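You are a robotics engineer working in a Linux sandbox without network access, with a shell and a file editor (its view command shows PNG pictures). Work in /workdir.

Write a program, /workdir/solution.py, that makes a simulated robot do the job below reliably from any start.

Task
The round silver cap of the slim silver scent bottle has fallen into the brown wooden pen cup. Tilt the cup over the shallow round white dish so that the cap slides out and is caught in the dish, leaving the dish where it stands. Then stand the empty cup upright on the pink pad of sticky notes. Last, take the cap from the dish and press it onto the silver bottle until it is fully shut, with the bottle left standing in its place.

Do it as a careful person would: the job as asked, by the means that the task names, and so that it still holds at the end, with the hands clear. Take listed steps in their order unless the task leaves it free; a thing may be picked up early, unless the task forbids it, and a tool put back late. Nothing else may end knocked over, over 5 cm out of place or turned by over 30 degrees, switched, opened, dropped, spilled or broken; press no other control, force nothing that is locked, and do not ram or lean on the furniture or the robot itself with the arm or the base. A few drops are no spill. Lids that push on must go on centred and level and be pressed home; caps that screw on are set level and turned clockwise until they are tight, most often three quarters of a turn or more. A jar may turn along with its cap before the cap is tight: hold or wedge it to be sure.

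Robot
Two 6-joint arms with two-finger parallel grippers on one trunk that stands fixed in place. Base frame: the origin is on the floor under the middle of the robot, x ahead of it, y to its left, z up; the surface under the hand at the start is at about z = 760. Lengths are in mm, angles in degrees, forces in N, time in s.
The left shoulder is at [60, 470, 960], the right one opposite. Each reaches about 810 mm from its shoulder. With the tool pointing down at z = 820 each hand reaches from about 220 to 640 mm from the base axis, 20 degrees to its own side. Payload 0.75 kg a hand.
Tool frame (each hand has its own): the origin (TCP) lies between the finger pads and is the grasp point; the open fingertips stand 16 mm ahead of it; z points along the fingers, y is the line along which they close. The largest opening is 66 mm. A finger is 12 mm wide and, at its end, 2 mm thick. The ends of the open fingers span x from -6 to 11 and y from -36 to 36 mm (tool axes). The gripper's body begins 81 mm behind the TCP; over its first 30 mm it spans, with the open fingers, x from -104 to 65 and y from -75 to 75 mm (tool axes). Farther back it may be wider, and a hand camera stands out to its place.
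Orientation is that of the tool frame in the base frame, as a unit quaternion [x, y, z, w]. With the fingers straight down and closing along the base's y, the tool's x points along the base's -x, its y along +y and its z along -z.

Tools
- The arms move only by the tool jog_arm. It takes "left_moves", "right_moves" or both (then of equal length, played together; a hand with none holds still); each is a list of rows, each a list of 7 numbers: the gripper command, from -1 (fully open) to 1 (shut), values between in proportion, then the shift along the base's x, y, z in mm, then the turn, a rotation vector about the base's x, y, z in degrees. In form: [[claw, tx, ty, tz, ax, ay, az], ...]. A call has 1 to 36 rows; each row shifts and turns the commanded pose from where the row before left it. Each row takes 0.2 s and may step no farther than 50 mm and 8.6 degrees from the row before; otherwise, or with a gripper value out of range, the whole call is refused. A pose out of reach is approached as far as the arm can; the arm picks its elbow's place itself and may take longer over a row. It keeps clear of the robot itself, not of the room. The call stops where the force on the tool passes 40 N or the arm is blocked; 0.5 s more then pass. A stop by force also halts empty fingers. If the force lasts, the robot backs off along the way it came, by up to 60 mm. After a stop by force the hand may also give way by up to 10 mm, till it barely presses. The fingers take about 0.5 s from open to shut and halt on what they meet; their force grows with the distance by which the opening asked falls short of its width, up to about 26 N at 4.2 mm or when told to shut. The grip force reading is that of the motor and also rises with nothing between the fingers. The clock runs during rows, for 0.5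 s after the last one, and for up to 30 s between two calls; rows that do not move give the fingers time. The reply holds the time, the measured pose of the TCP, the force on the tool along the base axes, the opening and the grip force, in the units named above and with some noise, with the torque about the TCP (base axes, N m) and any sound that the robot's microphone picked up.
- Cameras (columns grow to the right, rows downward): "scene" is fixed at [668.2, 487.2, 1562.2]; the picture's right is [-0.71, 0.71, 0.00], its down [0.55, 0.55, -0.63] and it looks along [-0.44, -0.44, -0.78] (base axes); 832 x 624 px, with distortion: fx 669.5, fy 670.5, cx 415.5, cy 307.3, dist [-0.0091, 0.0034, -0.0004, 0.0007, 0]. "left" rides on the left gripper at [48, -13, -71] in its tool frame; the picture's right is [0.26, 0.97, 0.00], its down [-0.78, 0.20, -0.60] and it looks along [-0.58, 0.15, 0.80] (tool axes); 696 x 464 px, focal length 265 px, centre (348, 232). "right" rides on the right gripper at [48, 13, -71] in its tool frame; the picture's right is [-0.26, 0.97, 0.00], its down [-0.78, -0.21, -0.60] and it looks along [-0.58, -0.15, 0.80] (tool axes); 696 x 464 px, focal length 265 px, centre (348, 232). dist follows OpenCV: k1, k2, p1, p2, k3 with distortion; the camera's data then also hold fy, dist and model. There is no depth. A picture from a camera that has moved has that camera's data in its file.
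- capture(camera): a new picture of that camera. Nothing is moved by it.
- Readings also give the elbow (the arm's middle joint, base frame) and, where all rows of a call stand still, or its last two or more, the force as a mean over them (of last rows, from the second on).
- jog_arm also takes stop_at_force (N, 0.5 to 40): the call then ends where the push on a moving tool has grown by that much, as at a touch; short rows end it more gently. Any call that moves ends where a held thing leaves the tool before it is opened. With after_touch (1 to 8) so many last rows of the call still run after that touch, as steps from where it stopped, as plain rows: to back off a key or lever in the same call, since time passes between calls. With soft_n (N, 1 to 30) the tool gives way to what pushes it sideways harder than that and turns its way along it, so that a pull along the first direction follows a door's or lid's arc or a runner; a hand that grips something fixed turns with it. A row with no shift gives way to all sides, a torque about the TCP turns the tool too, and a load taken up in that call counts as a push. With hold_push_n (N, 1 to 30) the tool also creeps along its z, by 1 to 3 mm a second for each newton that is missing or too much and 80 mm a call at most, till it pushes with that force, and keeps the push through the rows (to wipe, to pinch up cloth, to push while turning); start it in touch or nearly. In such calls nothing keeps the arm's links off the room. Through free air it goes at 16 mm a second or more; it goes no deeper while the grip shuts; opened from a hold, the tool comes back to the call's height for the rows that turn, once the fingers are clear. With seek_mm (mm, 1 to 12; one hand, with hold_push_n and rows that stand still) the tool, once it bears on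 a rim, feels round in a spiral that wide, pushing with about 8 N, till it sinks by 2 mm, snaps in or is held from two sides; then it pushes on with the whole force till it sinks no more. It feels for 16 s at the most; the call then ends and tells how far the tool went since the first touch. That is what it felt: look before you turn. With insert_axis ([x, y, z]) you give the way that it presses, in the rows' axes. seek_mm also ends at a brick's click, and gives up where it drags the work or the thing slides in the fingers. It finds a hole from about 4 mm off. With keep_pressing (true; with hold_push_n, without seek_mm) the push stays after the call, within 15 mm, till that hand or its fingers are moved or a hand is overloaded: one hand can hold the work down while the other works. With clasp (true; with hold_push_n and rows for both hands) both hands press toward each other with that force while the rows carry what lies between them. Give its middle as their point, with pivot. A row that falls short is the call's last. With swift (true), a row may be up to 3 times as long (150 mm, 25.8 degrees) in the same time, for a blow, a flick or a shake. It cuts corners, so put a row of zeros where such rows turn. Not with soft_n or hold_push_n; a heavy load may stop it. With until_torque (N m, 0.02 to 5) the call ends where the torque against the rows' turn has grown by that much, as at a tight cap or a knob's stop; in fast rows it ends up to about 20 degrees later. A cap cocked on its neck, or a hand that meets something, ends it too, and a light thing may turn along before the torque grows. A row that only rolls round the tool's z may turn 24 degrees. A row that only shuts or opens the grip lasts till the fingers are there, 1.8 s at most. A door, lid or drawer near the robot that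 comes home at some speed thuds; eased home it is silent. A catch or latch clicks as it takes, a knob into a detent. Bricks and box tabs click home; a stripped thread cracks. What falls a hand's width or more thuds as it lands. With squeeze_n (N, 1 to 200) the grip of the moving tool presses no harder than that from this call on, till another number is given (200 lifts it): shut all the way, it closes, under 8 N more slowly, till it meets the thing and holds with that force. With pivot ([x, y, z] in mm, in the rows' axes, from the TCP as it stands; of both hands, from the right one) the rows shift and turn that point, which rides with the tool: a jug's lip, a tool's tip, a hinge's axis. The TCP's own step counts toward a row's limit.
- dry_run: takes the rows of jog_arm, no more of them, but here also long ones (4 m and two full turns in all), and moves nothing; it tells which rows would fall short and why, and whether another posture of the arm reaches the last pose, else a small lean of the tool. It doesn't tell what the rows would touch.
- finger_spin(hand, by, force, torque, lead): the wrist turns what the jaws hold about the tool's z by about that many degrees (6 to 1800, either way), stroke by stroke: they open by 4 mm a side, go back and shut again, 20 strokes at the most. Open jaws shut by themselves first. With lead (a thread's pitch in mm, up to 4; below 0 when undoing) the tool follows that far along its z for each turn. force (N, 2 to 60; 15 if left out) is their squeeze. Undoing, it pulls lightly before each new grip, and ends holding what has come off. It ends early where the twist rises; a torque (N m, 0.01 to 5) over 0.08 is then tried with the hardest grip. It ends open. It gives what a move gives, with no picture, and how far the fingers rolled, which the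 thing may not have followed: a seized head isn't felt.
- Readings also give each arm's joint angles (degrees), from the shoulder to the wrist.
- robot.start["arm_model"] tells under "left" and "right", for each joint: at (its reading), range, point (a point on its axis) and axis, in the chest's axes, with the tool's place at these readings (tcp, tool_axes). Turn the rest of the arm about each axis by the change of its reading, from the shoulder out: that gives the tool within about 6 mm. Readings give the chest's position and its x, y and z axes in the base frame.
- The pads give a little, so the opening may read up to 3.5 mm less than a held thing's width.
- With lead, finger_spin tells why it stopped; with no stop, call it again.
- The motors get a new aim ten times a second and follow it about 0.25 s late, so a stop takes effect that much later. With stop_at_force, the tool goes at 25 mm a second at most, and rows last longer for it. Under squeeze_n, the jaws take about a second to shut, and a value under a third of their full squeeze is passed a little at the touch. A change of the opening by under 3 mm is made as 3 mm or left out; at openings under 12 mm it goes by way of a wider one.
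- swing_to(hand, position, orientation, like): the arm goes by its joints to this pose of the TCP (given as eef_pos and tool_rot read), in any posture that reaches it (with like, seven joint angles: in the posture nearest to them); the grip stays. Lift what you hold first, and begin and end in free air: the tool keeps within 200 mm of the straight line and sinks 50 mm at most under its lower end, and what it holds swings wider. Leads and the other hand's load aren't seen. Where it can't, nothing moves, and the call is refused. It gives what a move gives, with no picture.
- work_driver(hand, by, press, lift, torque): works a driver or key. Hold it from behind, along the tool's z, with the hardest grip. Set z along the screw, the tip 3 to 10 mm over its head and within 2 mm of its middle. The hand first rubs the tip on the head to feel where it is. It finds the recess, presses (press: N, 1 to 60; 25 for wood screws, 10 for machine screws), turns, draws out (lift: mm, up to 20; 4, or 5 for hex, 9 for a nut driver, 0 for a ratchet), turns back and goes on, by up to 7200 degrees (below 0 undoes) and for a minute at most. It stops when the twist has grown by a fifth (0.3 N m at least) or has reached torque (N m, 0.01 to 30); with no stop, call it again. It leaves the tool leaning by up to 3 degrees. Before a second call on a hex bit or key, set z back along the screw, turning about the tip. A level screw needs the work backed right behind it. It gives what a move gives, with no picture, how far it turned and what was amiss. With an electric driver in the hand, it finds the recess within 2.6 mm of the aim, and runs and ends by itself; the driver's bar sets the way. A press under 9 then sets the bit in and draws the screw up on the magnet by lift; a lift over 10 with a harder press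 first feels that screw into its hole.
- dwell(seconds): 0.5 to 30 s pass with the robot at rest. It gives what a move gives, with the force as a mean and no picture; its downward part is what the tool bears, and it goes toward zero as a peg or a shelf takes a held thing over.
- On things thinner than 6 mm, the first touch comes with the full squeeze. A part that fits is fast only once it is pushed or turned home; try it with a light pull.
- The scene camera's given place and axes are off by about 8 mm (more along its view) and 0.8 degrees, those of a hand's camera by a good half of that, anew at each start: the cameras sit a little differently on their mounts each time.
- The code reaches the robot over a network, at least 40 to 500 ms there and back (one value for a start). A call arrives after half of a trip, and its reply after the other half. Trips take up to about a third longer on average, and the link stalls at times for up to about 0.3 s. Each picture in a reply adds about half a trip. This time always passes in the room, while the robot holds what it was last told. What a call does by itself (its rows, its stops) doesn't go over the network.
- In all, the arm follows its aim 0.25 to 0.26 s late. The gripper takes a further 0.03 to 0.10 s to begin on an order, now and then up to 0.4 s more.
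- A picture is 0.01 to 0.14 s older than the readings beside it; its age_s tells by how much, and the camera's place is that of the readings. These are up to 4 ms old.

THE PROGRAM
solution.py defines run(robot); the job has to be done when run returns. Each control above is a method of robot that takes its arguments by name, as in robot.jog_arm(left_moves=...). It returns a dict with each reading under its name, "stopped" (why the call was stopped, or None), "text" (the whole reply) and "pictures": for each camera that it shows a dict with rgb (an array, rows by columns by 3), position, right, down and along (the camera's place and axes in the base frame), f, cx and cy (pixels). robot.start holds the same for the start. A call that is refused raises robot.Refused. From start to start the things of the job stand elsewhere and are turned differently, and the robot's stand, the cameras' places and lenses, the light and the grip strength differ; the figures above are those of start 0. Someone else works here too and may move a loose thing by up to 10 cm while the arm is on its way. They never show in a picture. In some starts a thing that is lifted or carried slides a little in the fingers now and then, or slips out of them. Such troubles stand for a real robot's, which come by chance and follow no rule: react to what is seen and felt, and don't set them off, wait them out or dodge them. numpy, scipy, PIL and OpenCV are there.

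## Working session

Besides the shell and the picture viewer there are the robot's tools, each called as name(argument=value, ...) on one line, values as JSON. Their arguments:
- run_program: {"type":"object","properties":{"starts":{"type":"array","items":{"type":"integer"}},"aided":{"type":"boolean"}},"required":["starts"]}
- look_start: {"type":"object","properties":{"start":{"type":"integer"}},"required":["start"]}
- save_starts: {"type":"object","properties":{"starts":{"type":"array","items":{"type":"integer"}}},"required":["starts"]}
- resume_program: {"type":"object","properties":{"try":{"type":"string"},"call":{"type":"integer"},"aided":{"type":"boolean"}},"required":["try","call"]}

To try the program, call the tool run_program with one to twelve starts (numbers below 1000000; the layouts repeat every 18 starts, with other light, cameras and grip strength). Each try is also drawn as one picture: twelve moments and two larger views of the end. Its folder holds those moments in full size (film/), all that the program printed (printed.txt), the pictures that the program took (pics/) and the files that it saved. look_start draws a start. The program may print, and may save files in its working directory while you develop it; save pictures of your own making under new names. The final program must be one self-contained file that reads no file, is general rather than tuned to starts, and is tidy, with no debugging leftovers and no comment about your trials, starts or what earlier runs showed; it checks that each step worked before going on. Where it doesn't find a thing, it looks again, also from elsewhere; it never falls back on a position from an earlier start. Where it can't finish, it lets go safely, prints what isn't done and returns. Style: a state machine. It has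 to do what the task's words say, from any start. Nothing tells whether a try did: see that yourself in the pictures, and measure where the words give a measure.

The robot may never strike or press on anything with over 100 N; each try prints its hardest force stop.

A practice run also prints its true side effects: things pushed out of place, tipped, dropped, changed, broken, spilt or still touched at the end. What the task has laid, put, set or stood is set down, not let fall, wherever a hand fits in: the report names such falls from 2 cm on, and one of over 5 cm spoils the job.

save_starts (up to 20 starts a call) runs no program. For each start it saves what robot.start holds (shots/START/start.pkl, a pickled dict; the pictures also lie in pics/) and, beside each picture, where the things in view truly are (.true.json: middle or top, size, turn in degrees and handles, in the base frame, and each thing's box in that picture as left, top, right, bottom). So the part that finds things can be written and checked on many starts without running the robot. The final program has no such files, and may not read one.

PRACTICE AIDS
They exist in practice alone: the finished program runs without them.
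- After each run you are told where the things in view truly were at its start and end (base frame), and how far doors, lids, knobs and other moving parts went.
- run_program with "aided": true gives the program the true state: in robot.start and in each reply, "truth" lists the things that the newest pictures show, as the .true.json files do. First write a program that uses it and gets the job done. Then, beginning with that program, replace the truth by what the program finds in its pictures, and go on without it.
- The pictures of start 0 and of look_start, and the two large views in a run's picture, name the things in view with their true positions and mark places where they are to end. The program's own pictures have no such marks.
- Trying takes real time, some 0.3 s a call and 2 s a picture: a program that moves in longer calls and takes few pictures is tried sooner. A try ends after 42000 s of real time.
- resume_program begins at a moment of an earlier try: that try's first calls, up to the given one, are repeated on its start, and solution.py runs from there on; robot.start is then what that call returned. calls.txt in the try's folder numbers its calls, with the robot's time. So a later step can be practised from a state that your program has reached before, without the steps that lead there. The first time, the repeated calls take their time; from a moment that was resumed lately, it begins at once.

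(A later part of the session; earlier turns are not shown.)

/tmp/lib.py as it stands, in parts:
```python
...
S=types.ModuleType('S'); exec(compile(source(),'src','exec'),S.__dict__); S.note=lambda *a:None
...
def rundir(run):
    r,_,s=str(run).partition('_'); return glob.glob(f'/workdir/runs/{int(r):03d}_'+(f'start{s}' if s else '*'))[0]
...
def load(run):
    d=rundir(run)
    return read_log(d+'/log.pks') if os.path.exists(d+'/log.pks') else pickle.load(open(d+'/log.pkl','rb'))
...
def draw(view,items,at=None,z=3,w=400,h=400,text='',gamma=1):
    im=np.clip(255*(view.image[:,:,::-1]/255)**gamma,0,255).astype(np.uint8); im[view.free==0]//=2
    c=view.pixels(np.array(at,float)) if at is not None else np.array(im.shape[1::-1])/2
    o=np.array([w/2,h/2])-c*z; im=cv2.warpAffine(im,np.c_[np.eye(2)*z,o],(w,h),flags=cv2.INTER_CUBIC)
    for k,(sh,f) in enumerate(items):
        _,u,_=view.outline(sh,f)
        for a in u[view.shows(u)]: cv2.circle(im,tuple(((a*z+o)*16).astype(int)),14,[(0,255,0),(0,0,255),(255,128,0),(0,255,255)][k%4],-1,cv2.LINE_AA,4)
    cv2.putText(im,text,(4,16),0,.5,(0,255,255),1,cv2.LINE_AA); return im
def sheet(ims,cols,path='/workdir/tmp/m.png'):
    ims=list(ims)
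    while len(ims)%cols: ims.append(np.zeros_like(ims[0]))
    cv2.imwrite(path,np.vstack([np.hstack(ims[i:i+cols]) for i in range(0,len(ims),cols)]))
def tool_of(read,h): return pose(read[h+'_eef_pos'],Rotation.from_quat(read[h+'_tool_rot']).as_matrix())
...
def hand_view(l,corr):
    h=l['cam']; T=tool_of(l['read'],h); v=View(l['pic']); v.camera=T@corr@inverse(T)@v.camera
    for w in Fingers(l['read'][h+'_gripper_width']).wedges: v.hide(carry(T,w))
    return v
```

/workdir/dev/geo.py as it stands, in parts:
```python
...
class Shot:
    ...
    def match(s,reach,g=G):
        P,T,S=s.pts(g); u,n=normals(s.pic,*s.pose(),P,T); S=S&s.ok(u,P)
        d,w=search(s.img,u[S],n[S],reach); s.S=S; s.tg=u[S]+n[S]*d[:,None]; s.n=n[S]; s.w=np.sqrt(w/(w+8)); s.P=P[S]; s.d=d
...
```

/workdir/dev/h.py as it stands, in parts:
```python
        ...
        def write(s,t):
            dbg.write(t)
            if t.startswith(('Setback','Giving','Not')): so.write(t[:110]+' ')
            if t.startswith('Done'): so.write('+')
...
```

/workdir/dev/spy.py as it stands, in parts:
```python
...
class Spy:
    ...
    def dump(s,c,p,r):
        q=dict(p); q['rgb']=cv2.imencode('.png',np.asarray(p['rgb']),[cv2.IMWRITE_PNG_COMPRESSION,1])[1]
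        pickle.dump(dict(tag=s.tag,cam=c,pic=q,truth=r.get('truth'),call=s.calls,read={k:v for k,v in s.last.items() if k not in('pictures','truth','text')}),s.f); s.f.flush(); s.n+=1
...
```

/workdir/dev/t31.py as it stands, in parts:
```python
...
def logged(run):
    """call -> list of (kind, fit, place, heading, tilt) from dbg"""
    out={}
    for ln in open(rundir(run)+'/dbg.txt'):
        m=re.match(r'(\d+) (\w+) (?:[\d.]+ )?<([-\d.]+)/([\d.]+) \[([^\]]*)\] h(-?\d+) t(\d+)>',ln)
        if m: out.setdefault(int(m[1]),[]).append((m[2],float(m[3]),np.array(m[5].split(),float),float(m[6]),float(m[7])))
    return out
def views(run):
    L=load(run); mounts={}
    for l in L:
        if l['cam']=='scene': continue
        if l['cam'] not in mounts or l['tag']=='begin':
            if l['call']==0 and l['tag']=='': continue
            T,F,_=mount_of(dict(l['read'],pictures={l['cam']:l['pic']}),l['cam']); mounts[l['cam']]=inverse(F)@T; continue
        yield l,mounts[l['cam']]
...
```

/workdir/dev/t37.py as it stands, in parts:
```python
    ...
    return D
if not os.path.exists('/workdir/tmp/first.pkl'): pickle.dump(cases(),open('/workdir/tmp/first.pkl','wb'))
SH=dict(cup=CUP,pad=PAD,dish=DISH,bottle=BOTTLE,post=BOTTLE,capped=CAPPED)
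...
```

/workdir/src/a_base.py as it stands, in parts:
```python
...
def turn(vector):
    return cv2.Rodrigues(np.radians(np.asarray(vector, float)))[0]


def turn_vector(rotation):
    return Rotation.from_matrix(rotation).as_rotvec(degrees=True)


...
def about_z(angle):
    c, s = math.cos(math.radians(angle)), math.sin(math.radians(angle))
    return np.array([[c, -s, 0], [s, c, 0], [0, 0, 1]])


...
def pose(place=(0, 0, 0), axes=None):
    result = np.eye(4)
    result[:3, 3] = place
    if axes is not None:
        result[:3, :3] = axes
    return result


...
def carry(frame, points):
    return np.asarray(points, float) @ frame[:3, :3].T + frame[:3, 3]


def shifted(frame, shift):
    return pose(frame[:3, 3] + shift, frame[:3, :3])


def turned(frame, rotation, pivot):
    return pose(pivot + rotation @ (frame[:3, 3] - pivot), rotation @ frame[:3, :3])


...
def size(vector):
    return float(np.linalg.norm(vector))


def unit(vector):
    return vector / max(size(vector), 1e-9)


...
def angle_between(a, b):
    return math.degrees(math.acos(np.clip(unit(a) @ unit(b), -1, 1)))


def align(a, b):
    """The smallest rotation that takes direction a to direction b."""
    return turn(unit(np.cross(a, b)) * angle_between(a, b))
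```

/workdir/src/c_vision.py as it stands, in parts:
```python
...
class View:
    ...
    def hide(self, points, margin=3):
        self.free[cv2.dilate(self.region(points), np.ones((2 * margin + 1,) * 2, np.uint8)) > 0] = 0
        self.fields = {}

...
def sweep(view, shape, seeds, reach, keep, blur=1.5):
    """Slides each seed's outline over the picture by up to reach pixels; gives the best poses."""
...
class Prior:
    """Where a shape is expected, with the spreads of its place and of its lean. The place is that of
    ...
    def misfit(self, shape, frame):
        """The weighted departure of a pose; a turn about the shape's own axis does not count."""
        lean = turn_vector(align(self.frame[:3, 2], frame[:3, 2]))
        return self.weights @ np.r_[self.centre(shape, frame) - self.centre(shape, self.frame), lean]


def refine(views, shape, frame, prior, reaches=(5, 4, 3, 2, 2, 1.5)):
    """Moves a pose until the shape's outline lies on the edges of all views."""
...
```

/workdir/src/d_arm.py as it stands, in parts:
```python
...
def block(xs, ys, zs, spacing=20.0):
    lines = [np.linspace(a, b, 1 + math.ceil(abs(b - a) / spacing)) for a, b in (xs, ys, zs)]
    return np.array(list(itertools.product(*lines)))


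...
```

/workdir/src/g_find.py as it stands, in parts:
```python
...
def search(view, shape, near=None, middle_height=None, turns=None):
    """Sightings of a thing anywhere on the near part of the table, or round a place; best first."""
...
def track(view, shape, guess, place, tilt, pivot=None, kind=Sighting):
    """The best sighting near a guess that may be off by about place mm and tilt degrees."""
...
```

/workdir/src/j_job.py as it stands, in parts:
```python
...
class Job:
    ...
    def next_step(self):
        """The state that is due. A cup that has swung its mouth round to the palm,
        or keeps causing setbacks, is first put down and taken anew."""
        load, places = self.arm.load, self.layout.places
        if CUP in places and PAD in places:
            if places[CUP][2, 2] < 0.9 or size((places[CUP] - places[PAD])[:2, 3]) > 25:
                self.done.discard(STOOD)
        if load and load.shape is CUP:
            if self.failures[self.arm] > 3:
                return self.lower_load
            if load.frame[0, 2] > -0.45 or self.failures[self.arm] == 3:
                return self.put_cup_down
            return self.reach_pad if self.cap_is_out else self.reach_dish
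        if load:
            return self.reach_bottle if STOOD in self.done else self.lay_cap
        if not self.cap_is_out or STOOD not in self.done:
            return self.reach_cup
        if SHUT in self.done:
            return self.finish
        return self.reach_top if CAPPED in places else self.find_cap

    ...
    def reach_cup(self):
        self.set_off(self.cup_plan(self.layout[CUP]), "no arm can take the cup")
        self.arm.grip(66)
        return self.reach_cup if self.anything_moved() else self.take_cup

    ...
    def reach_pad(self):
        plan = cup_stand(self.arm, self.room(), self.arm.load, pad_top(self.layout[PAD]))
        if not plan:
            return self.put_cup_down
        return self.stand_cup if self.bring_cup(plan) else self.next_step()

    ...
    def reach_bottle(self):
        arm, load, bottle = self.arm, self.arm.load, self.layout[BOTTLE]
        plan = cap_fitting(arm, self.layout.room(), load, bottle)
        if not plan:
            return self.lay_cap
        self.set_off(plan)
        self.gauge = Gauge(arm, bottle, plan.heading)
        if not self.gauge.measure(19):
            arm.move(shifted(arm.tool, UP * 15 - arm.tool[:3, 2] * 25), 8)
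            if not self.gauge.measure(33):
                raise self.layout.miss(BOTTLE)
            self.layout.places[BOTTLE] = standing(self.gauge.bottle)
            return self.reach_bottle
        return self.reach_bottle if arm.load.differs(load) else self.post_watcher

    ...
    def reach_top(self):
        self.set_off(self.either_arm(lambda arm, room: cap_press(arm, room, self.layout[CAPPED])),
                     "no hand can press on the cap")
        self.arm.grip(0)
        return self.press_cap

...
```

View /workdir/tmp/m.png

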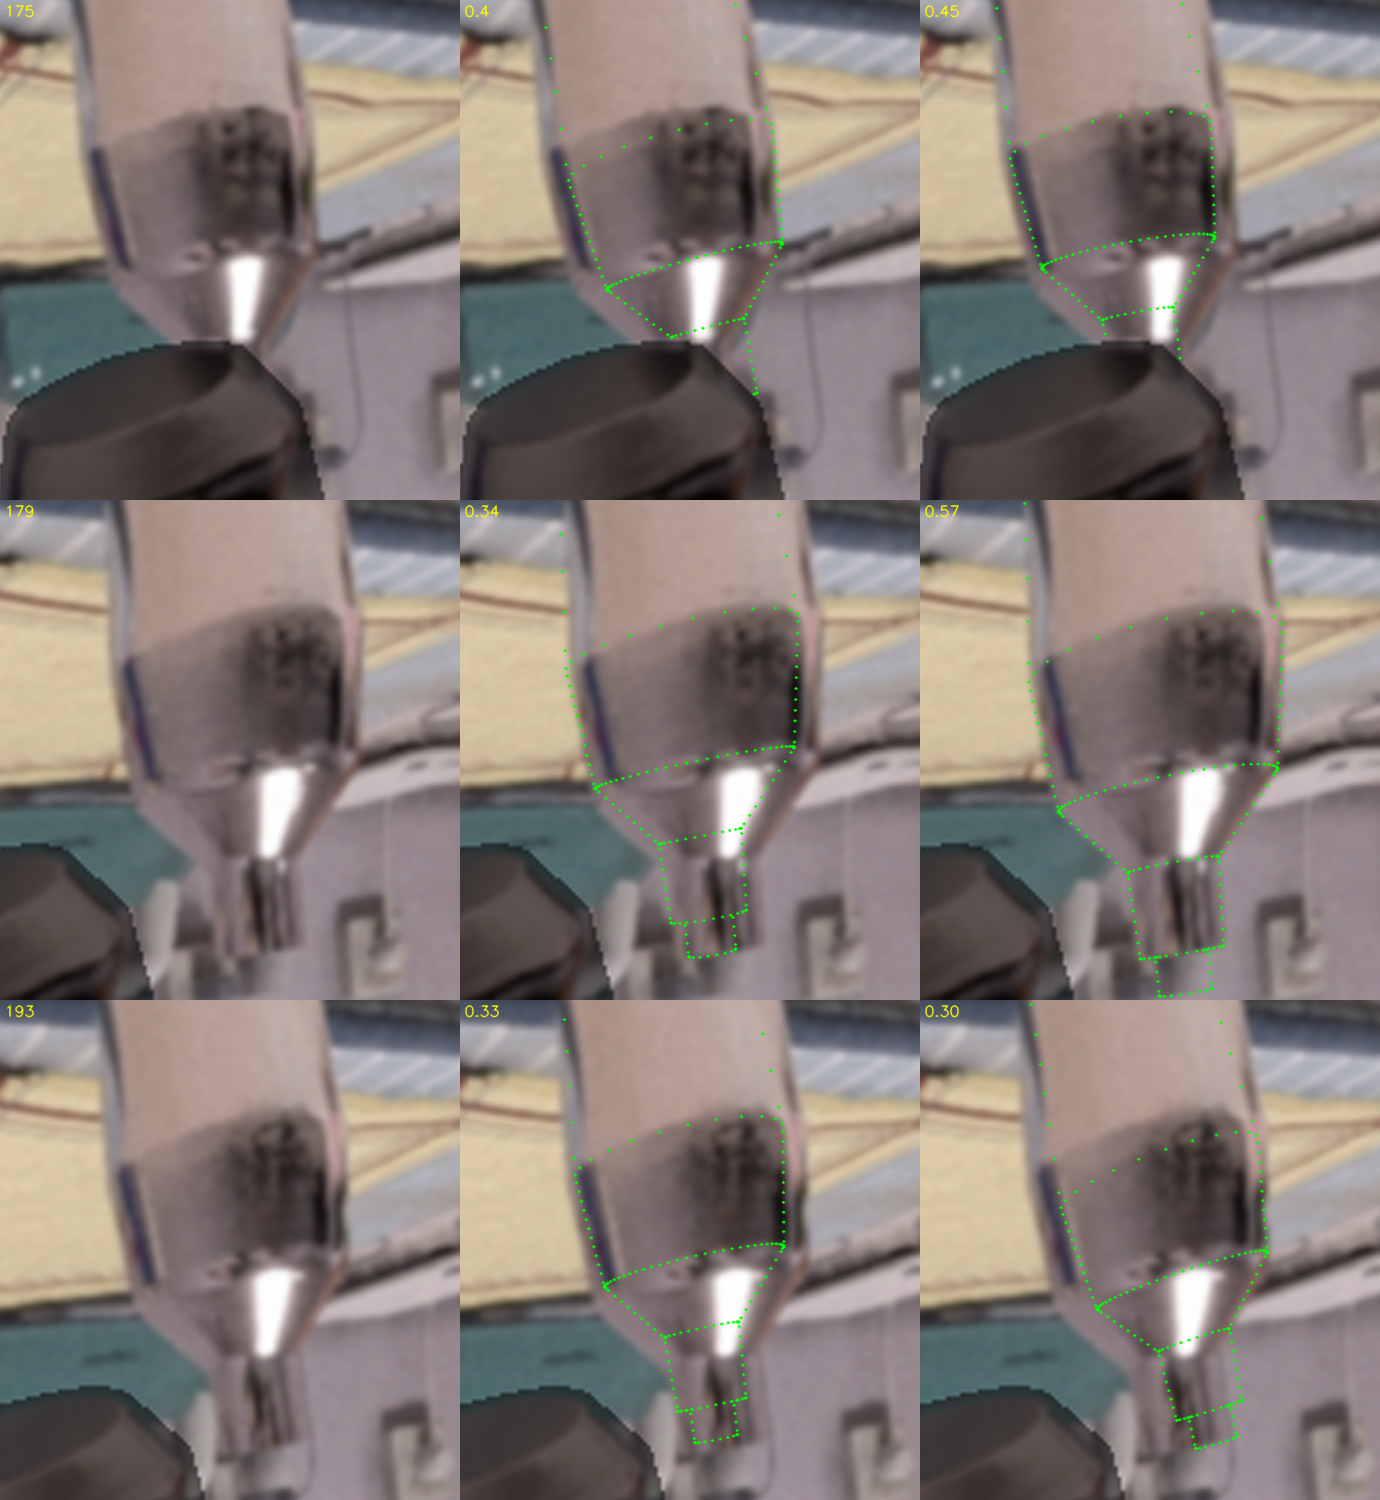

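```bash
cd /workdir/dev; cat > t88.py <<'E'
from t31 import *
run=sys.argv[1]; calls=eval('['+sys.argv[2]+']'); lg=logged(run); ims=[]
for l,m in views(run):
    if l['call'] in calls:
        v=hand_view(l,m); e=lg[l['call']]
        k,fit,p,hd,t=[x for x in e if x[0]=='load'][0]; cap=pose(p,aim(hd,t-90)); v.hide(carry(cap,CAP.hull),2)
        ln=[x for x in open(rundir(run)+'/dbg.txt') if x.startswith(f"{l['call']} bottle")][0]
        rel=np.array(re.search(r'\| \[([^\]]*)\]',ln)[1].split(),float)
        b=pose(cap[:3,3]-rel); best=[]; t0=time.time()
        for tx,ty in itertools.product((-6,-3,0,3,6),repeat=2):
            g=turned(b,turn([tx,ty,0]),cap[:3,3]); s=track(v,BOTTLE,g,7,2,pivot=UP*NECK); best.append(s)
        s=max(best,key=lambda s:s.merit); f=s.frame
        print(l['call'],'true',-rel+UP*NECK,'best %.2f/%.2f'%(s.fit,s.share),carry(f,UP*NECK)-cap[:3,3],f[:3,3],turn_vector(align(UP,f[:3,2])),np.array([x.fit for x in best]).round(1),time.time()-t0)
        ims+= [draw(v,[(BOTTLE,f)],carry(f,UP*90),3,400,460,f"{l['call']} {s.fit:.2f}")]
sheet(ims,4)
E
python3 t88.py 47_203 175,177,179,181,193,195,197,199
```

```text
175 true [54.  46.   5.8] best 0.62/0.54 [67.3  43.71  8.57] [ 526.83 -197.68  771.25] [6.64 2.4  0.  ] [0.2 0.3 0.3 0.3 0.2 0.3 0.4 0.4 0.4 0.3 0.4 0.4 0.4 0.5 0.5 0.4 0.5 0.6 0.6 0.5 0.5 0.6 0.6 0.6 0.6] 1.678539752960205
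177 true [ 73.   57.  -22.2] best 0.57/0.80 [ 77.97  53.53 -17.05] [ 529.12 -196.5   773.65] [ 7.51 -2.44  0.  ] [0.3 0.2 0.3 0.3 0.3 0.3 0.3 0.3 0.3 0.3 0.4 0.4 0.4 0.4 0.2 0.6 0.5 0.5 0.5 0.2 0.6 0.6 0.6 0.5 0.4] 1.6716241836547852
179 true [32.  61.   9.8] best 0.58/0.83 [45.61 61.3  16.17] [ 529.57 -197.36  774.01] [5.53 0.41 0.  ] [0.1 0.1 0.2 0.1 0.2 0.2 0.1 0.2 0.2 0.1 0.1 0.3 0.5 0.3 0.2 0.3 0.5 0.6 0.4 0.3 0.5 0.6 0.6 0.6 0.5] 2.1195738315582275
181 true [ 49.   72.  -18.2] best 0.56/0.76 [ 57.76  69.67 -11.35] [ 528.7  -194.01  776.3 ] [ 8.18 -1.84  0.  ] [0.2 0.2 0.2 0.2 0.2 0.2 0.2 0.2 0.2 0.3 0.4 0.4 0.2 0.2 0.2 0.5 0.5 0.5 0.5 0.3 0.5 0.6 0.6 0.5 0.3] 1.7342712879180908
193 true [42.  60.   4.8] best 0.55/0.82 [57.08 59.09  9.96] [ 527.54 -196.38  773.77] [6.4  2.19 0.  ] [0.2 0.3 0.  0.2 0.1 0.2 0.2 0.1 0.2 0.1 0.4 0.4 0.4 0.2 0.2 0.4 0.4 0.5 0.5 0.3 0.4 0.5 0.6 0.6 0.5] 1.7814133167266846
195 true [ 60.   71.  -22.2] best 0.56/0.75 [ 67.2   67.51 -15.82] [ 529.58 -194.8   775.98] [ 8.22 -2.41  0.  ] [0.3 0.3 0.3 0.2 0.2 0.3 0.2 0.2 0.2 0.2 0.4 0.4 0.3 0.2 0.3 0.4 0.5 0.5 0.5 0.2 0.6 0.6 0.6 0.5 0.3] 1.6983275413513184
197 true [97.  38.   6.8] best 0.69/0.52 [105.87  32.49   8.04] [ 526.67 -203.86  769.29] [4.89 0.98 0.  ] [0.3 0.3 0.3 0.4 0.3 0.4 0.4 0.5 0.4 0.4 0.5 0.5 0.5 0.7 0.6 0.6 0.7 0.7 0.7 0.6 0.7 0.7 0.7 0.7 0.7] 1.6761677265167236
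199 true [113.   51.  -21.2] best 0.56/0.86 [124.33  46.41 -19.56] [ 534.82 -197.14  770.47] [ 6.91 -2.11  0.  ] [0.3 0.3 0.3 0.1 0.1 0.3 0.4 0.4 0.2 0.2 0.4 0.4 0.4 0.6 0.1 0.4 0.6 0.5 0.5 0.3 0.6 0.6 0.6 0.5 0.6] 1.7212224006652832
```

View /workdir/tmp/m.png

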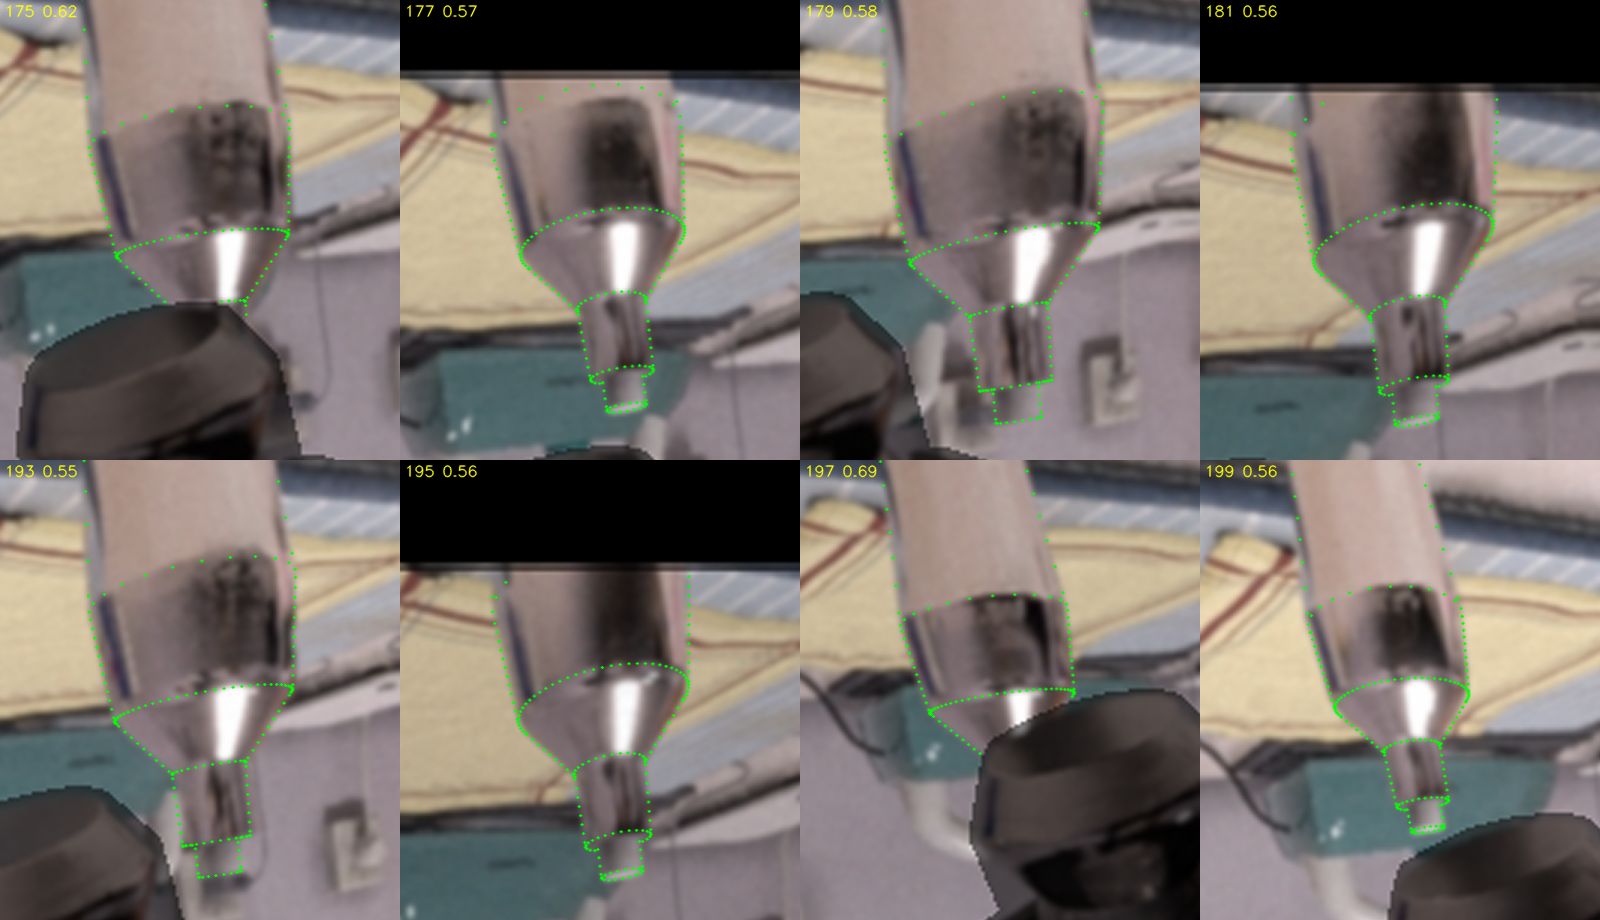

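```bash
cd /workdir/dev; ls ../runs | sed 's/_.*//' | sort | uniq -c | tail -12; du -sh ../runs; df -h /workdir | tail -1; cat > t89.py <<'E'
from t31 import *
# first looks at the bottle: logged fit and lean
rows=[]
for d in sorted(glob.glob('/workdir/runs/04[3-7]_*')):
    run=os.path.basename(d).replace('_start','_')
    if not os.path.exists(d+'/dbg.txt'): continue
    state=None; first=False
    for ln in open(d+'/dbg.txt'):
        if ln.startswith('--'): state=ln.split()[1]; first=True
        m=re.match(r'(\d+) (\w+) (?:[\d.]+ )?<([-\d.]+)/([\d.]+) \[([^\]]*)\] h(-?\d+) t(\d+)>',ln)
        if m and first and (state,m[2]) in (('reach_bottle','bottle'),('post_watcher','post'),('press_cap','capped'),('take_cup','cup'),('find_cap','dish'),('lay_cap','dish'),('stand_cup','pad')):
            first=False; rows.append((m[2],state,run,int(m[1]),float(m[3]),float(m[4]),int(m[7])))
for key in sorted({r[:2] for r in rows}):
    R=[r for r in rows if r[:2]==key]; a=np.array([r[4:] for r in R])
    print(key,len(R),'fit',np.percentile(a[:,0],[0,10,50,90]),'share',np.percentile(a[:,1],[0,10,50]),'tilt',np.percentile(a[:,2],[50,75,90,100]))
pickle.dump(rows,open('/workdir/tmp/first.pkl','wb'))
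E
python3 t89.py
```

```text
      4 036
      5 037
      9 038
      6 039
      1 040
      7 041
      4 042
     10 043
      8 044
      4 045
      9 046
     10 047
6.3G	../runs
/dev/vda        252G  8.1G   74G  10% /
('bottle', 'reach_bottle') 60 fit [0.28 0.3  0.56 0.78] share [0.59 0.68 0.76] tilt [2. 3. 5. 6.]
('capped', 'press_cap') 39 fit [0.43 0.81 0.86 0.9 ] share [0.66 0.9  1.  ] tilt [2. 3. 4. 5.]
('cup', 'take_cup') 57 fit [0.39 1.17 1.23 1.28] share [0.72 0.81 1.  ] tilt [ 3.  4.  4. 91.]
('dish', 'find_cap') 76 fit [0.62 0.69 0.84 0.95] share [0.73 0.76 0.86] tilt [2. 3. 4. 6.]
('dish', 'lay_cap') 37 fit [0.59 0.76 0.86 1.1 ] share [0.39 0.46 0.56] tilt [2. 3. 4. 5.]
('pad', 'stand_cup') 40 fit [0.99 1.11 1.29 1.35] share [0.11 0.23 0.52] tilt [2. 3. 4. 4.]
('post', 'post_watcher') 37 fit [0.45 0.47 0.59 0.66] share [0.96 1.   1.  ] tilt [2. 4. 5. 9.]
```

```bash
cd /workdir/dev; cat > t90.py <<'E'
from t31 import *
rows=pickle.load(open('/workdir/tmp/first.pkl','rb')); kinds=sys.argv[1].split(','); part=int(sys.argv[2])
old=S.track
def new(view, shape, guess, place, tilt, pivot=None, kind=Sighting):
    centre=Prior(guess,1,1,pivot).centre(shape,guess)
    found=[]
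    for leans,step in (([np.eye(3)],12),([turn(about_z(a)@[5.5,0,0]) for a in range(0,360,60)],18)):
        shifts=[s for s in block((-72,72),(-72,72),(0,0),step) if size(s)<=2*place]
        found+=[old(view,shape,shifted(turned(guess,lean,centre),s),6,tilt,pivot,kind) for lean in leans for s in shifts]
    best=max(found,key=lambda each: each.fit*each.share**.5*min(1,each.share/.4) - 0.002 * size((each.frame - guess)[:3, 3] * [1, 1, 2]))
    return max(best, old(view, shape, best.frame, 4, 2, pivot, kind), key=lambda each: each.merit)
rng=np.random.default_rng(0)
runs=sorted({r[2] for r in rows if r[0] in kinds})[part::2]
for run in runs:
    R={r[3]:r for r in rows if r[2]==run and r[0] in kinds}; R=dict(list(R.items())[:3]); lg=logged(run)
    try: V=list(views(run))
    except Exception as e: continue
    for l,m in V:
        if l['call'] not in R: continue
        r=R[l['call']]; e=lg[l['call']]; v=hand_view(l,m)
        if r[0]=='bottle':
            k,fit,p,hd,t=[x for x in e if x[0]=='load'][0]; v.hide(carry(pose(p,aim(hd,t-90)),CAP.hull),2)
            g=carry(tool_of(l['read'],l['cam']),[15,42*(1 if l['cam']=='right' else -1),85]); g=pose([*g[:2],TABLE]); args=(BOTTLE,g,19,1+19/12,UP*NECK)
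        else:
            k,fit,p,hd,t=[x for x in e if x[0]==r[0]][0]; g=pose([*(p[:2]+rng.normal(0,8,2)),TABLE])
            args={'post':(BOTTLE,g,19,3.5),'capped':(CAPPED,g,17,2,UP*CAPPED.height),'dish':(DISH,g,15,2)}[r[0]]
        t0=time.time(); a=old(v,*args); t1=time.time(); b=new(v,*args); t2=time.time()
        print(run,l['call'],r[0],'logged %.2f old %.2f/%.2f new %.2f/%.2f'%(r[4],a.fit,a.share,b.fit,b.share),carry(b.frame,UP*NECK)-carry(a.frame,UP*NECK),'lean %.0f %.0f'%(angle_between(a.frame[:3,2],UP),angle_between(b.frame[:3,2],UP)),'%.1fs %.1fs'%(t1-t0,t2-t1),flush=True)
E
grep -n "sign" ../src/d_arm.py | head -3
(OMP_NUM_THREADS=1 timeout 550 python3 t90.py bottle 0 > ../tmp/a0.txt 2>&1 &  OMP_NUM_THREADS=1 timeout 550 python3 t90.py bottle 1 > ../tmp/a1.txt 2>&1; wait); cat ../tmp/a0.txt ../tmp/a1.txt
```

```text
34:        self.name, self.sign = name, -1 if name == "left" else 1
35:        self.shoulder = np.array([60.0, -470.0 * self.sign, 960.0])
37:                       block((42, 65), (4 * self.sign, 26 * self.sign), (-90, -68)),
043_101 132 bottle logged 0.72 old 0.72/0.82 new 0.72/0.82 [ 0.15  0.23 -0.04] lean 2 1 2.7s 7.8s
043_14 100 bottle logged 0.65 old 0.65/0.82 new 0.65/0.82 [-0.07  1.27  0.1 ] lean 5 5 2.6s 7.6s
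043_16 94 bottle logged 0.46 old 0.45/0.75 new 0.46/0.75 [-0.15 -0.02  0.06] lean 1 1 2.7s 8.5s
043_29 104 bottle logged 0.66 old 0.66/0.80 new 0.66/0.80 [0. 0. 0.] lean 2 2 2.7s 8.4s
044_15 116 bottle logged 0.60 old 0.59/0.80 new 0.59/0.80 [0. 0. 0.] lean 2 2 2.6s 8.1s
044_21 104 bottle logged 0.56 old 0.56/0.81 new 0.56/0.81 [-0.01 -0.02  0.01] lean 5 5 2.8s 7.9s
044_35 149 bottle logged 0.93 old 0.93/0.60 new 0.94/0.60 [-0.01  0.01 -0.  ] lean 1 1 2.5s 8.1s
044_53 152 bottle logged 0.75 old 0.74/0.81 new 0.74/0.81 [ 0.19 -0.14 -0.06] lean 5 5 2.7s 8.4s
045_41 86 bottle logged 0.80 old 0.79/0.89 new 0.80/0.90 [-0.52 -1.01  0.47] lean 6 6 2.6s 8.1s
045_53 177 bottle logged 0.77 old 0.77/0.87 new 0.77/0.87 [0. 0. 0.] lean 1 1 2.5s 8.5s
046_201 87 bottle logged 0.78 old 0.78/0.79 new 0.79/0.79 [-0.1  -0.22  0.08] lean 2 2 2.7s 8.3s
046_203 130 bottle logged 0.28 old 0.28/0.75 new 0.28/0.75 [0. 0. 0.] lean 1 1 2.8s 7.7s
046_203 141 bottle logged 0.30 old 0.30/0.73 new 0.32/0.73 [ 1.09  1.03 -0.27] lean 3 3 2.7s 7.8s
046_203 152 bottle logged 0.32 old 0.32/0.73 new 0.32/0.73 [0. 0. 0.] lean 3 3 2.7s 8.0s
046_205 104 bottle logged 0.69 old 0.69/0.83 new 0.70/0.83 [-0.92  0.63  0.11] lean 2 3 2.4s 7.4s
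046_207 96 bottle logged 0.62 old 0.62/0.80 new 0.63/0.81 [0.67 0.71 0.03] lean 2 2 2.5s 8.1s
047_203 175 bottle logged 0.40 old 0.39/0.66 new 0.39/0.66 [0. 0. 0.] lean 2 2 2.6s 8.2s
047_203 179 bottle logged 0.34 old 0.38/0.83 new 0.39/0.83 [-0.14 -0.13 -0.  ] lean 5 6 3.1s 9.1s
047_203 193 bottle logged 0.33 old 0.38/0.84 new 0.38/0.84 [ 1.89  4.85 -3.82] lean 4 6 2.8s 8.1s
047_210 117 bottle logged 0.55 old 0.57/0.83 new 0.58/0.82 [1.84 2.32 0.13] lean 5 2 2.7s 8.4s
047_212 95 bottle logged 0.55 old 0.54/0.74 new 0.55/0.74 [0.08 1.08 0.05] lean 3 4 2.4s 8.0s
047_214 131 bottle logged 0.69 old 0.69/0.78 new 0.70/0.78 [-0.18 -0.08  0.05] lean 1 1 2.9s 8.4s
047_216 145 bottle logged 0.82 old 0.81/0.79 new 0.82/0.79 [-0.02  0.05 -0.  ] lean 2 1 2.6s 8.0s
043_13 85 bottle logged 0.73 old 0.74/0.71 new 0.74/0.71 [0. 0. 0.] lean 2 2 2.7s 7.8s
043_141 88 bottle logged 0.65 old 0.64/0.76 new 0.64/0.76 [0. 0. 0.] lean 2 2 2.7s 7.3s
043_26 113 bottle logged 0.51 old 0.52/0.77 new 0.52/0.78 [ 0.18 -0.19 -0.01] lean 4 4 2.6s 8.3s
043_35 156 bottle logged 0.56 old 0.56/0.75 new 0.56/0.75 [ 0.   -0.02  0.01] lean 5 5 2.7s 8.6s
044_20 129 bottle logged 0.56 old 0.56/0.72 new 0.57/0.71 [-0.8   0.9   0.03] lean 1 2 2.5s 7.9s
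044_20 501 bottle logged 0.62 old 0.62/0.74 new 0.62/0.74 [ 0.16 -0.27  0.04] lean 2 2 2.6s 7.5s
044_33 125 bottle logged 0.82 old 0.82/0.84 new 0.82/0.84 [ 0.36 -0.36 -0.23] lean 2 2 2.7s 8.4s
044_44 87 bottle logged 0.61 old 0.61/0.68 new 0.61/0.68 [0. 0. 0.] lean 3 3 2.6s 7.9s
045_20 83 bottle logged 0.60 old 0.60/0.60 new 0.60/0.60 [0. 0. 0.] lean 2 2 2.5s 7.8s
045_44 111 bottle logged 0.54 old 0.55/0.70 new 0.56/0.70 [ 0.18 -0.17  0.05] lean 3 3 2.6s 8.0s
046_200 93 bottle logged 0.57 old 0.57/0.79 new 0.57/0.80 [-0.    0.16  0.1 ] lean 1 3 2.7s 8.3s
046_202 125 bottle logged 0.65 old 0.66/0.82 new 0.67/0.82 [-0.24 -0.07  0.01] lean 2 3 2.8s 8.0s
046_204 90 bottle logged 0.52 old 0.52/0.80 new 0.52/0.80 [0. 0. 0.] lean 1 1 2.5s 7.9s
046_206 116 bottle logged 0.62 old 0.62/0.72 new 0.62/0.72 [0. 0. 0.] lean 4 4 2.6s 8.1s
046_208 114 bottle logged 0.49 old 0.49/0.82 new 0.48/0.82 [ 0.45 -0.35  0.04] lean 2 3 2.5s 7.3s
047_209 117 bottle logged 0.85 old 0.85/0.76 new 0.85/0.76 [0. 0. 0.] lean 1 1 2.5s 7.8s
047_211 86 bottle logged 0.62 old 0.62/0.78 new 0.62/0.78 [0. 0. 0.] lean 2 2 2.5s 7.7s
047_213 128 bottle logged 0.80 old 0.80/0.79 new 0.80/0.79 [0. 0. 0.] lean 2 2 2.7s 8.3s
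047_215 121 bottle logged 0.76 old 0.76/0.82 new 0.76/0.82 [ 0.16 -0.11 -0.04] lean 5 5 2.6s 8.3s
047_217 131 bottle logged 0.73 old 0.75/0.66 new 0.75/0.66 [0. 0. 0.] lean 2 2 2.8s 8.6s
```

```bash
cd /workdir/dev; python3 - <<'E'
s=open('t90.py').read()
a=s.index('def new'); b=s.index('rng=')
s=s[:a]+'''def new(view, shape, guess, place, tilt, pivot=None, kind=Sighting):
    middle = Prior(guess,1,1,pivot).centre(shape, guess)
    distance = size(middle - view.eye)
    sideways, along = np.arange(-80, 81, 20), np.arange(-30, 31) * 0.03 * distance
    shifts = np.array(list(itertools.product(sideways, sideways, along))) @ align(UP, middle - view.eye).T
    shifts = shifts[np.linalg.norm(shifts * [1, 1, 1.3], axis=1) <= 2 * place + 4]
    turns = [about_z(angle) for angle in (-15, 15)] if shape is CUP else [turn(about_z(a)@[2*tilt,0,0]) for a in range(0,360,60)]
    guesses = [guess, *(turned(guess, each, middle) for each in turns)]
    seeds = sweep(view, shape, [shifted(each, shift) for each in guesses for shift in shifts], int(12*view.focal[0]/distance), 50)
    found = [kind(view, shape, refine([view], shape, seed, Prior(seed, 6, tilt, pivot))) for seed in seeds]
    best=max(found,key=lambda each: each.merit*min(1,each.share/.4) - 0.002 * size((each.frame - guess)[:3, 3] * [1, 1, 2]))
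    return max(best, old(view, shape, best.frame, 4, 2, pivot, kind), key=lambda each: each.merit)
'''+s[b:]
open('t90.py','w').write(s)
E
(OMP_NUM_THREADS=1 timeout 550 python3 t90.py bottle 0 > ../tmp/a0.txt 2>&1 &  OMP_NUM_THREADS=1 timeout 550 python3 t90.py bottle 1 > ../tmp/a1.txt 2>&1; wait); cat ../tmp/a0.txt ../tmp/a1.txt
```

```text
043_101 132 bottle logged 0.72 old 0.72/0.82 new 0.72/0.82 [ 0.2   0.35 -0.09] lean 2 1 2.7s 2.2s
043_14 100 bottle logged 0.65 old 0.65/0.82 new 0.65/0.82 [-0.07  1.23  0.1 ] lean 5 5 2.6s 2.1s
043_16 94 bottle logged 0.46 old 0.45/0.75 new 0.34/0.82 [ 20.03 -28.79   5.75] lean 1 6 2.7s 2.0s
043_29 104 bottle logged 0.66 old 0.66/0.80 new 0.66/0.81 [0.5  1.31 0.06] lean 2 3 2.6s 2.0s
044_15 116 bottle logged 0.60 old 0.59/0.80 new 0.59/0.80 [ 0.2  -1.03 -0.15] lean 2 2 2.6s 1.8s
044_21 104 bottle logged 0.56 old 0.56/0.81 new 0.56/0.81 [-0.01 -0.01 -0.01] lean 5 5 2.8s 2.1s
044_35 149 bottle logged 0.93 old 0.93/0.60 new 0.95/0.60 [ 0.   -0.12  0.21] lean 1 1 2.5s 2.1s
044_53 152 bottle logged 0.75 old 0.74/0.81 new 0.75/0.81 [ 0.1  -0.07 -0.03] lean 5 5 2.6s 1.9s
045_41 86 bottle logged 0.80 old 0.79/0.89 new 0.79/0.90 [-0.48 -0.87  0.39] lean 6 6 2.9s 2.2s
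045_53 177 bottle logged 0.77 old 0.77/0.87 new 0.77/0.87 [ 0.31 -0.1  -0.28] lean 1 1 2.8s 2.1s
046_201 87 bottle logged 0.78 old 0.78/0.79 new 0.79/0.79 [-0.05  0.36 -0.14] lean 2 2 2.6s 2.0s
046_203 130 bottle logged 0.28 old 0.28/0.75 new 0.38/0.80 [ 2.07 -3.25 18.7 ] lean 1 10 2.6s 2.1s
046_203 141 bottle logged 0.30 old 0.30/0.73 new 0.28/0.79 [31.62 16.27 -4.21] lean 3 9 2.4s 2.1s
046_203 152 bottle logged 0.32 old 0.32/0.73 new 0.31/0.71 [11.81  7.51 -4.88] lean 3 10 2.9s 2.1s
046_205 104 bottle logged 0.69 old 0.69/0.83 new 0.69/0.83 [ 0.82 -0.58 -0.14] lean 2 2 2.7s 2.2s
046_207 96 bottle logged 0.62 old 0.62/0.80 new 0.63/0.81 [0.66 0.67 0.03] lean 2 2 2.7s 2.0s
047_203 175 bottle logged 0.40 old 0.39/0.66 new 0.36/0.73 [-35.51  12.63 -17.33] lean 2 7 3.0s 2.1s
047_203 179 bottle logged 0.34 old 0.38/0.83 new 0.58/0.83 [-20.73 -15.33   6.39] lean 5 5 2.7s 2.1s
047_203 193 bottle logged 0.33 old 0.38/0.84 new 0.55/0.82 [-11.52  -8.51   1.03] lean 4 7 2.7s 2.0s
047_210 117 bottle logged 0.55 old 0.57/0.83 new 0.57/0.82 [1.87 2.2  0.12] lean 5 2 2.7s 2.1s
047_212 95 bottle logged 0.55 old 0.54/0.74 new 0.55/0.74 [0.08 1.13 0.05] lean 3 4 2.5s 2.4s
047_214 131 bottle logged 0.69 old 0.69/0.78 new 0.69/0.78 [-0.22 -0.1   0.07] lean 1 1 2.8s 2.1s
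047_216 145 bottle logged 0.82 old 0.81/0.79 new 0.82/0.79 [-0.02  0.05  0.01] lean 2 1 2.8s 2.2s
043_13 85 bottle logged 0.73 old 0.74/0.71 new 0.74/0.71 [-0.21  0.18  0.08] lean 2 2 2.6s 2.1s
043_141 88 bottle logged 0.65 old 0.64/0.76 new 0.65/0.76 [-0.01  0.05  0.  ] lean 2 2 2.6s 2.3s
043_26 113 bottle logged 0.51 old 0.52/0.77 new 0.52/0.78 [ 0.04 -0.07  0.01] lean 4 4 2.7s 2.1s
043_35 156 bottle logged 0.56 old 0.56/0.75 new 0.56/0.75 [-0.08  0.05  0.01] lean 5 5 2.7s 2.2s
044_20 129 bottle logged 0.56 old 0.56/0.72 new 0.57/0.71 [-0.7   0.82  0.02] lean 1 2 2.3s 1.9s
044_20 501 bottle logged 0.62 old 0.62/0.74 new 0.62/0.74 [ 0.22 -0.39  0.03] lean 2 2 2.5s 2.1s
044_33 125 bottle logged 0.82 old 0.82/0.84 new 0.82/0.84 [ 0.18 -0.16 -0.12] lean 2 2 2.7s 2.2s
044_44 87 bottle logged 0.61 old 0.61/0.68 new 0.61/0.68 [ 0.08 -1.07 -0.22] lean 3 3 2.6s 2.2s
045_20 83 bottle logged 0.60 old 0.60/0.60 new 0.60/0.60 [-0.   -0.5  -0.02] lean 2 2 2.7s 2.1s
045_44 111 bottle logged 0.54 old 0.55/0.70 new 0.56/0.70 [ 0.14 -0.15  0.04] lean 3 3 2.7s 2.2s
046_200 93 bottle logged 0.57 old 0.57/0.79 new 0.57/0.79 [ 0.04 -0.04 -0.  ] lean 1 1 2.6s 2.0s
046_202 125 bottle logged 0.65 old 0.66/0.82 new 0.67/0.82 [ 0.14  0.04 -0.09] lean 2 3 2.7s 2.2s
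046_204 90 bottle logged 0.52 old 0.52/0.80 new 0.47/0.80 [-0.46 -1.51 -0.02] lean 1 1 2.5s 2.1s
046_206 116 bottle logged 0.62 old 0.62/0.72 new 0.62/0.72 [ 0.01 -0.1   0.02] lean 4 3 2.6s 2.3s
046_208 114 bottle logged 0.49 old 0.49/0.82 new 0.64/0.82 [-5.72  4.96 -0.21] lean 2 3 2.8s 2.1s
047_209 117 bottle logged 0.85 old 0.85/0.76 new 0.85/0.76 [-0.02 -0.06  0.04] lean 1 1 2.8s 2.2s
047_211 86 bottle logged 0.62 old 0.62/0.78 new 0.61/0.78 [ 1.18 -1.08 -0.24] lean 2 2 2.8s 2.2s
047_213 128 bottle logged 0.80 old 0.80/0.79 new 0.80/0.79 [-0.07  0.08  0.04] lean 2 2 2.7s 2.1s
047_215 121 bottle logged 0.76 old 0.76/0.82 new 0.76/0.82 [ 0.16 -0.12 -0.05] lean 5 5 2.6s 2.0s
047_217 131 bottle logged 0.73 old 0.75/0.66 new 0.74/0.65 [ 3.86 -3.66 -1.97] lean 2 4 2.8s 2.2s
```

```bash
cd /workdir/dev; python3 - <<'E'
s=open('t90.py').read()
a=s.index('def new'); b=s.index('rng=')
s=s[:a]+'''def new(view, shape, guess, place, tilt, pivot=None, kind=Sighting, lean=0):
    if place > 8:
        shifts = [shift for shift in block((-75, 75), (-75, 75), (-15, 15), 15) if size(shift * [1, 1, 1.3]) <= 2 * place]
        best = max((new(view, shape, shifted(guess, shift), 6, tilt, pivot, kind, 2 * tilt) for shift in shifts),
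                   key=lambda each: each.merit*min(1,each.share/.4) - 0.002 * size((each.frame - guess)[:3, 3] * [1, 1, 2]))
        return max(best, new(view, shape, best.frame, 4, 2, pivot, kind), key=lambda each: each.merit)
    prior = Prior(guess, place, tilt, pivot)
    middle = prior.centre(shape, guess)
    distance = size(middle - view.eye)
    reach = int(np.clip(2 * place * view.focal[0] / distance, 6, 90))
    depths = np.linspace(-1.5 * place, 1.5 * place, 1 + 2 * int(1.5 * place / (0.03 * distance) + 0.5))
    seeds = [shifted(guess, unit(middle - view.eye) * (depth - depths.mean())) for depth in depths]
    if shape is CUP:
        seeds += [seed @ pose(axes=about_z(angle)) for seed in seeds for angle in (-15, 15)]
    elif lean:
        seeds += [turned(seed, turn(about_z(a)@[lean,0,0]), prior.centre(shape, seed)) for seed in seeds for a in range(0,360,60)]
    sightings = [kind(view, shape, refine([view], shape, seed, Prior(seed, place, tilt, pivot) if lean else prior))
                 for seed in [guess, *sweep(view, shape, seeds, reach, 4)]]
    return max(sightings, key=lambda each: each.merit - 0.01 * (not lean) * size(prior.misfit(shape, each.frame)) ** 2)
'''+s[b:]
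open('t90.py','w').write(s)
E
grep -n "def block" -A6 ../src/*.py
(OMP_NUM_THREADS=1 timeout 570 python3 t90.py bottle 0 > ../tmp/a0.txt 2>&1 &  OMP_NUM_THREADS=1 timeout 570 python3 t90.py bottle 1 > ../tmp/a1.txt 2>&1; wait); cat ../tmp/a0.txt ../tmp/a1.txt
```

```text
../src/d_arm.py:7:def block(xs, ys, zs, spacing=20.0):
../src/d_arm.py-8-    lines = [np.linspace(a, b, 1 + math.ceil(abs(b - a) / spacing)) for a, b in (xs, ys, zs)]
../src/d_arm.py-9-    return np.array(list(itertools.product(*lines)))
../src/d_arm.py-10-
../src/d_arm.py-11-
../src/d_arm.py-12-def straight(start, end, pace=15.0):
../src/d_arm.py-13-    """Poses along a straight move, without the first; pace is the mm from one to the next."""
043_101 132 bottle logged 0.72 old 0.72/0.82 new 0.72/0.82 [-0.02 -0.02  0.02] lean 2 1 2.6s 5.3s
043_14 100 bottle logged 0.65 old 0.65/0.82 new 0.65/0.82 [-0.04 -0.18 -0.  ] lean 5 5 2.6s 6.0s
043_16 94 bottle logged 0.46 old 0.45/0.75 new 0.46/0.75 [-0.17 -0.34  0.05] lean 1 1 2.8s 5.5s
043_29 104 bottle logged 0.66 old 0.66/0.80 new 0.66/0.81 [0.44 1.2  0.08] lean 2 3 2.6s 5.6s
044_15 116 bottle logged 0.60 old 0.59/0.80 new 0.59/0.80 [ 0.15 -0.83 -0.09] lean 2 2 2.5s 5.6s
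044_21 104 bottle logged 0.56 old 0.56/0.81 new 0.57/0.80 [2.04 2.25 0.04] lean 5 3 2.5s 5.3s
044_35 149 bottle logged 0.93 old 0.93/0.60 new 0.94/0.60 [-0.01  0.09 -0.13] lean 1 1 2.7s 5.7s
044_53 152 bottle logged 0.75 old 0.74/0.81 new 0.75/0.81 [ 0.17 -0.12 -0.05] lean 5 5 2.5s 5.6s
045_41 86 bottle logged 0.80 old 0.79/0.89 new 0.80/0.90 [-0.59 -1.16  0.54] lean 6 6 2.6s 5.7s
045_53 177 bottle logged 0.77 old 0.77/0.87 new 0.77/0.87 [-0.04  0.01  0.05] lean 1 1 2.4s 5.5s
046_201 87 bottle logged 0.78 old 0.78/0.79 new 0.79/0.79 [-0.06  0.31 -0.13] lean 2 2 2.1s 5.5s
046_203 130 bottle logged 0.28 old 0.28/0.75 new 0.33/0.81 [ 9.03  1.85 17.93] lean 1 9 2.4s 5.4s
046_203 141 bottle logged 0.30 old 0.30/0.73 new 0.29/0.79 [31.46 16.22 -4.17] lean 3 9 2.5s 5.6s
046_203 152 bottle logged 0.32 old 0.32/0.73 new 0.31/0.73 [-0.55 -0.45  0.15] lean 3 3 2.5s 5.6s
046_205 104 bottle logged 0.69 old 0.69/0.83 new 0.70/0.83 [-0.63  0.42  0.12] lean 2 3 2.7s 5.8s
046_207 96 bottle logged 0.62 old 0.62/0.80 new 0.63/0.81 [0.64 0.77 0.03] lean 2 2 2.5s 5.7s
047_203 175 bottle logged 0.40 old 0.39/0.66 new 0.38/0.71 [-38.96  11.49 -16.96] lean 2 6 2.5s 5.6s
047_203 179 bottle logged 0.34 old 0.38/0.83 new 0.57/0.83 [-20.82 -15.44   6.33] lean 5 5 2.8s 5.7s
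047_203 193 bottle logged 0.33 old 0.38/0.84 new 0.56/0.82 [-11.66  -8.4    1.08] lean 4 6 2.7s 5.8s
047_210 117 bottle logged 0.55 old 0.57/0.83 new 0.57/0.82 [2.22 2.76 0.15] lean 5 2 2.6s 5.4s
047_212 95 bottle logged 0.55 old 0.54/0.74 new 0.55/0.74 [0.07 1.12 0.04] lean 3 4 2.4s 5.8s
047_214 131 bottle logged 0.69 old 0.69/0.78 new 0.69/0.77 [-0.37 -0.22  0.14] lean 1 1 2.8s 5.8s
047_216 145 bottle logged 0.82 old 0.81/0.79 new 0.82/0.79 [-0.04 -0.1  -0.05] lean 2 2 2.5s 5.6s
043_13 85 bottle logged 0.73 old 0.74/0.71 new 0.74/0.71 [-0.11  0.06  0.02] lean 2 2 2.6s 5.3s
043_141 88 bottle logged 0.65 old 0.64/0.76 new 0.64/0.76 [-0.27  1.33  0.11] lean 2 2 2.7s 5.5s
043_26 113 bottle logged 0.51 old 0.52/0.77 new 0.52/0.77 [-0.21  0.18  0.01] lean 4 4 2.6s 5.8s
043_35 156 bottle logged 0.56 old 0.56/0.75 new 0.56/0.75 [ 0.02 -0.03  0.  ] lean 5 5 2.7s 6.2s
044_20 129 bottle logged 0.56 old 0.56/0.72 new 0.56/0.72 [ 0.22 -0.28  0.01] lean 1 2 2.6s 5.4s
044_20 501 bottle logged 0.62 old 0.62/0.74 new 0.62/0.74 [ 0.02 -0.03  0.  ] lean 2 2 2.5s 5.3s
044_33 125 bottle logged 0.82 old 0.82/0.84 new 0.82/0.84 [ 0.02 -0.02 -0.01] lean 2 2 2.6s 5.7s
044_44 87 bottle logged 0.61 old 0.61/0.68 new 0.61/0.68 [ 0.17 -1.61 -0.3 ] lean 3 4 2.4s 5.6s
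045_20 83 bottle logged 0.60 old 0.60/0.60 new 0.60/0.60 [ 0.02 -0.28 -0.03] lean 2 2 2.5s 5.3s
045_44 111 bottle logged 0.54 old 0.55/0.70 new 0.56/0.70 [ 0.13 -0.14 -0.03] lean 3 3 2.5s 5.4s
046_200 93 bottle logged 0.57 old 0.57/0.79 new 0.57/0.80 [-0.6   0.97  0.09] lean 1 3 2.2s 5.5s
046_202 125 bottle logged 0.65 old 0.66/0.82 new 0.67/0.82 [-0.25 -0.05  0.  ] lean 2 3 2.5s 5.7s
046_204 90 bottle logged 0.52 old 0.52/0.80 new 0.52/0.80 [ 0.27 -0.17 -0.01] lean 1 2 2.6s 5.8s
046_206 116 bottle logged 0.62 old 0.62/0.72 new 0.62/0.72 [ 0.01 -0.1   0.02] lean 4 3 2.6s 5.5s
046_208 114 bottle logged 0.49 old 0.49/0.82 new 0.65/0.82 [-5.74  4.91 -0.19] lean 2 4 2.5s 5.4s
047_209 117 bottle logged 0.85 old 0.85/0.76 new 0.85/0.76 [-0.05 -0.15  0.1 ] lean 1 1 2.5s 5.6s
047_211 86 bottle logged 0.62 old 0.62/0.78 new 0.62/0.78 [0.   0.02 0.01] lean 2 2 2.5s 5.7s
047_213 128 bottle logged 0.80 old 0.80/0.79 new 0.80/0.79 [-0.09  0.11  0.07] lean 2 2 2.8s 5.8s
047_215 121 bottle logged 0.76 old 0.76/0.82 new 0.76/0.82 [ 0.1  -0.08 -0.03] lean 5 5 2.7s 5.7s
047_217 131 bottle logged 0.73 old 0.75/0.66 new 0.74/0.65 [ 3.71 -3.52 -1.84] lean 2 3 2.7s 5.9s
```

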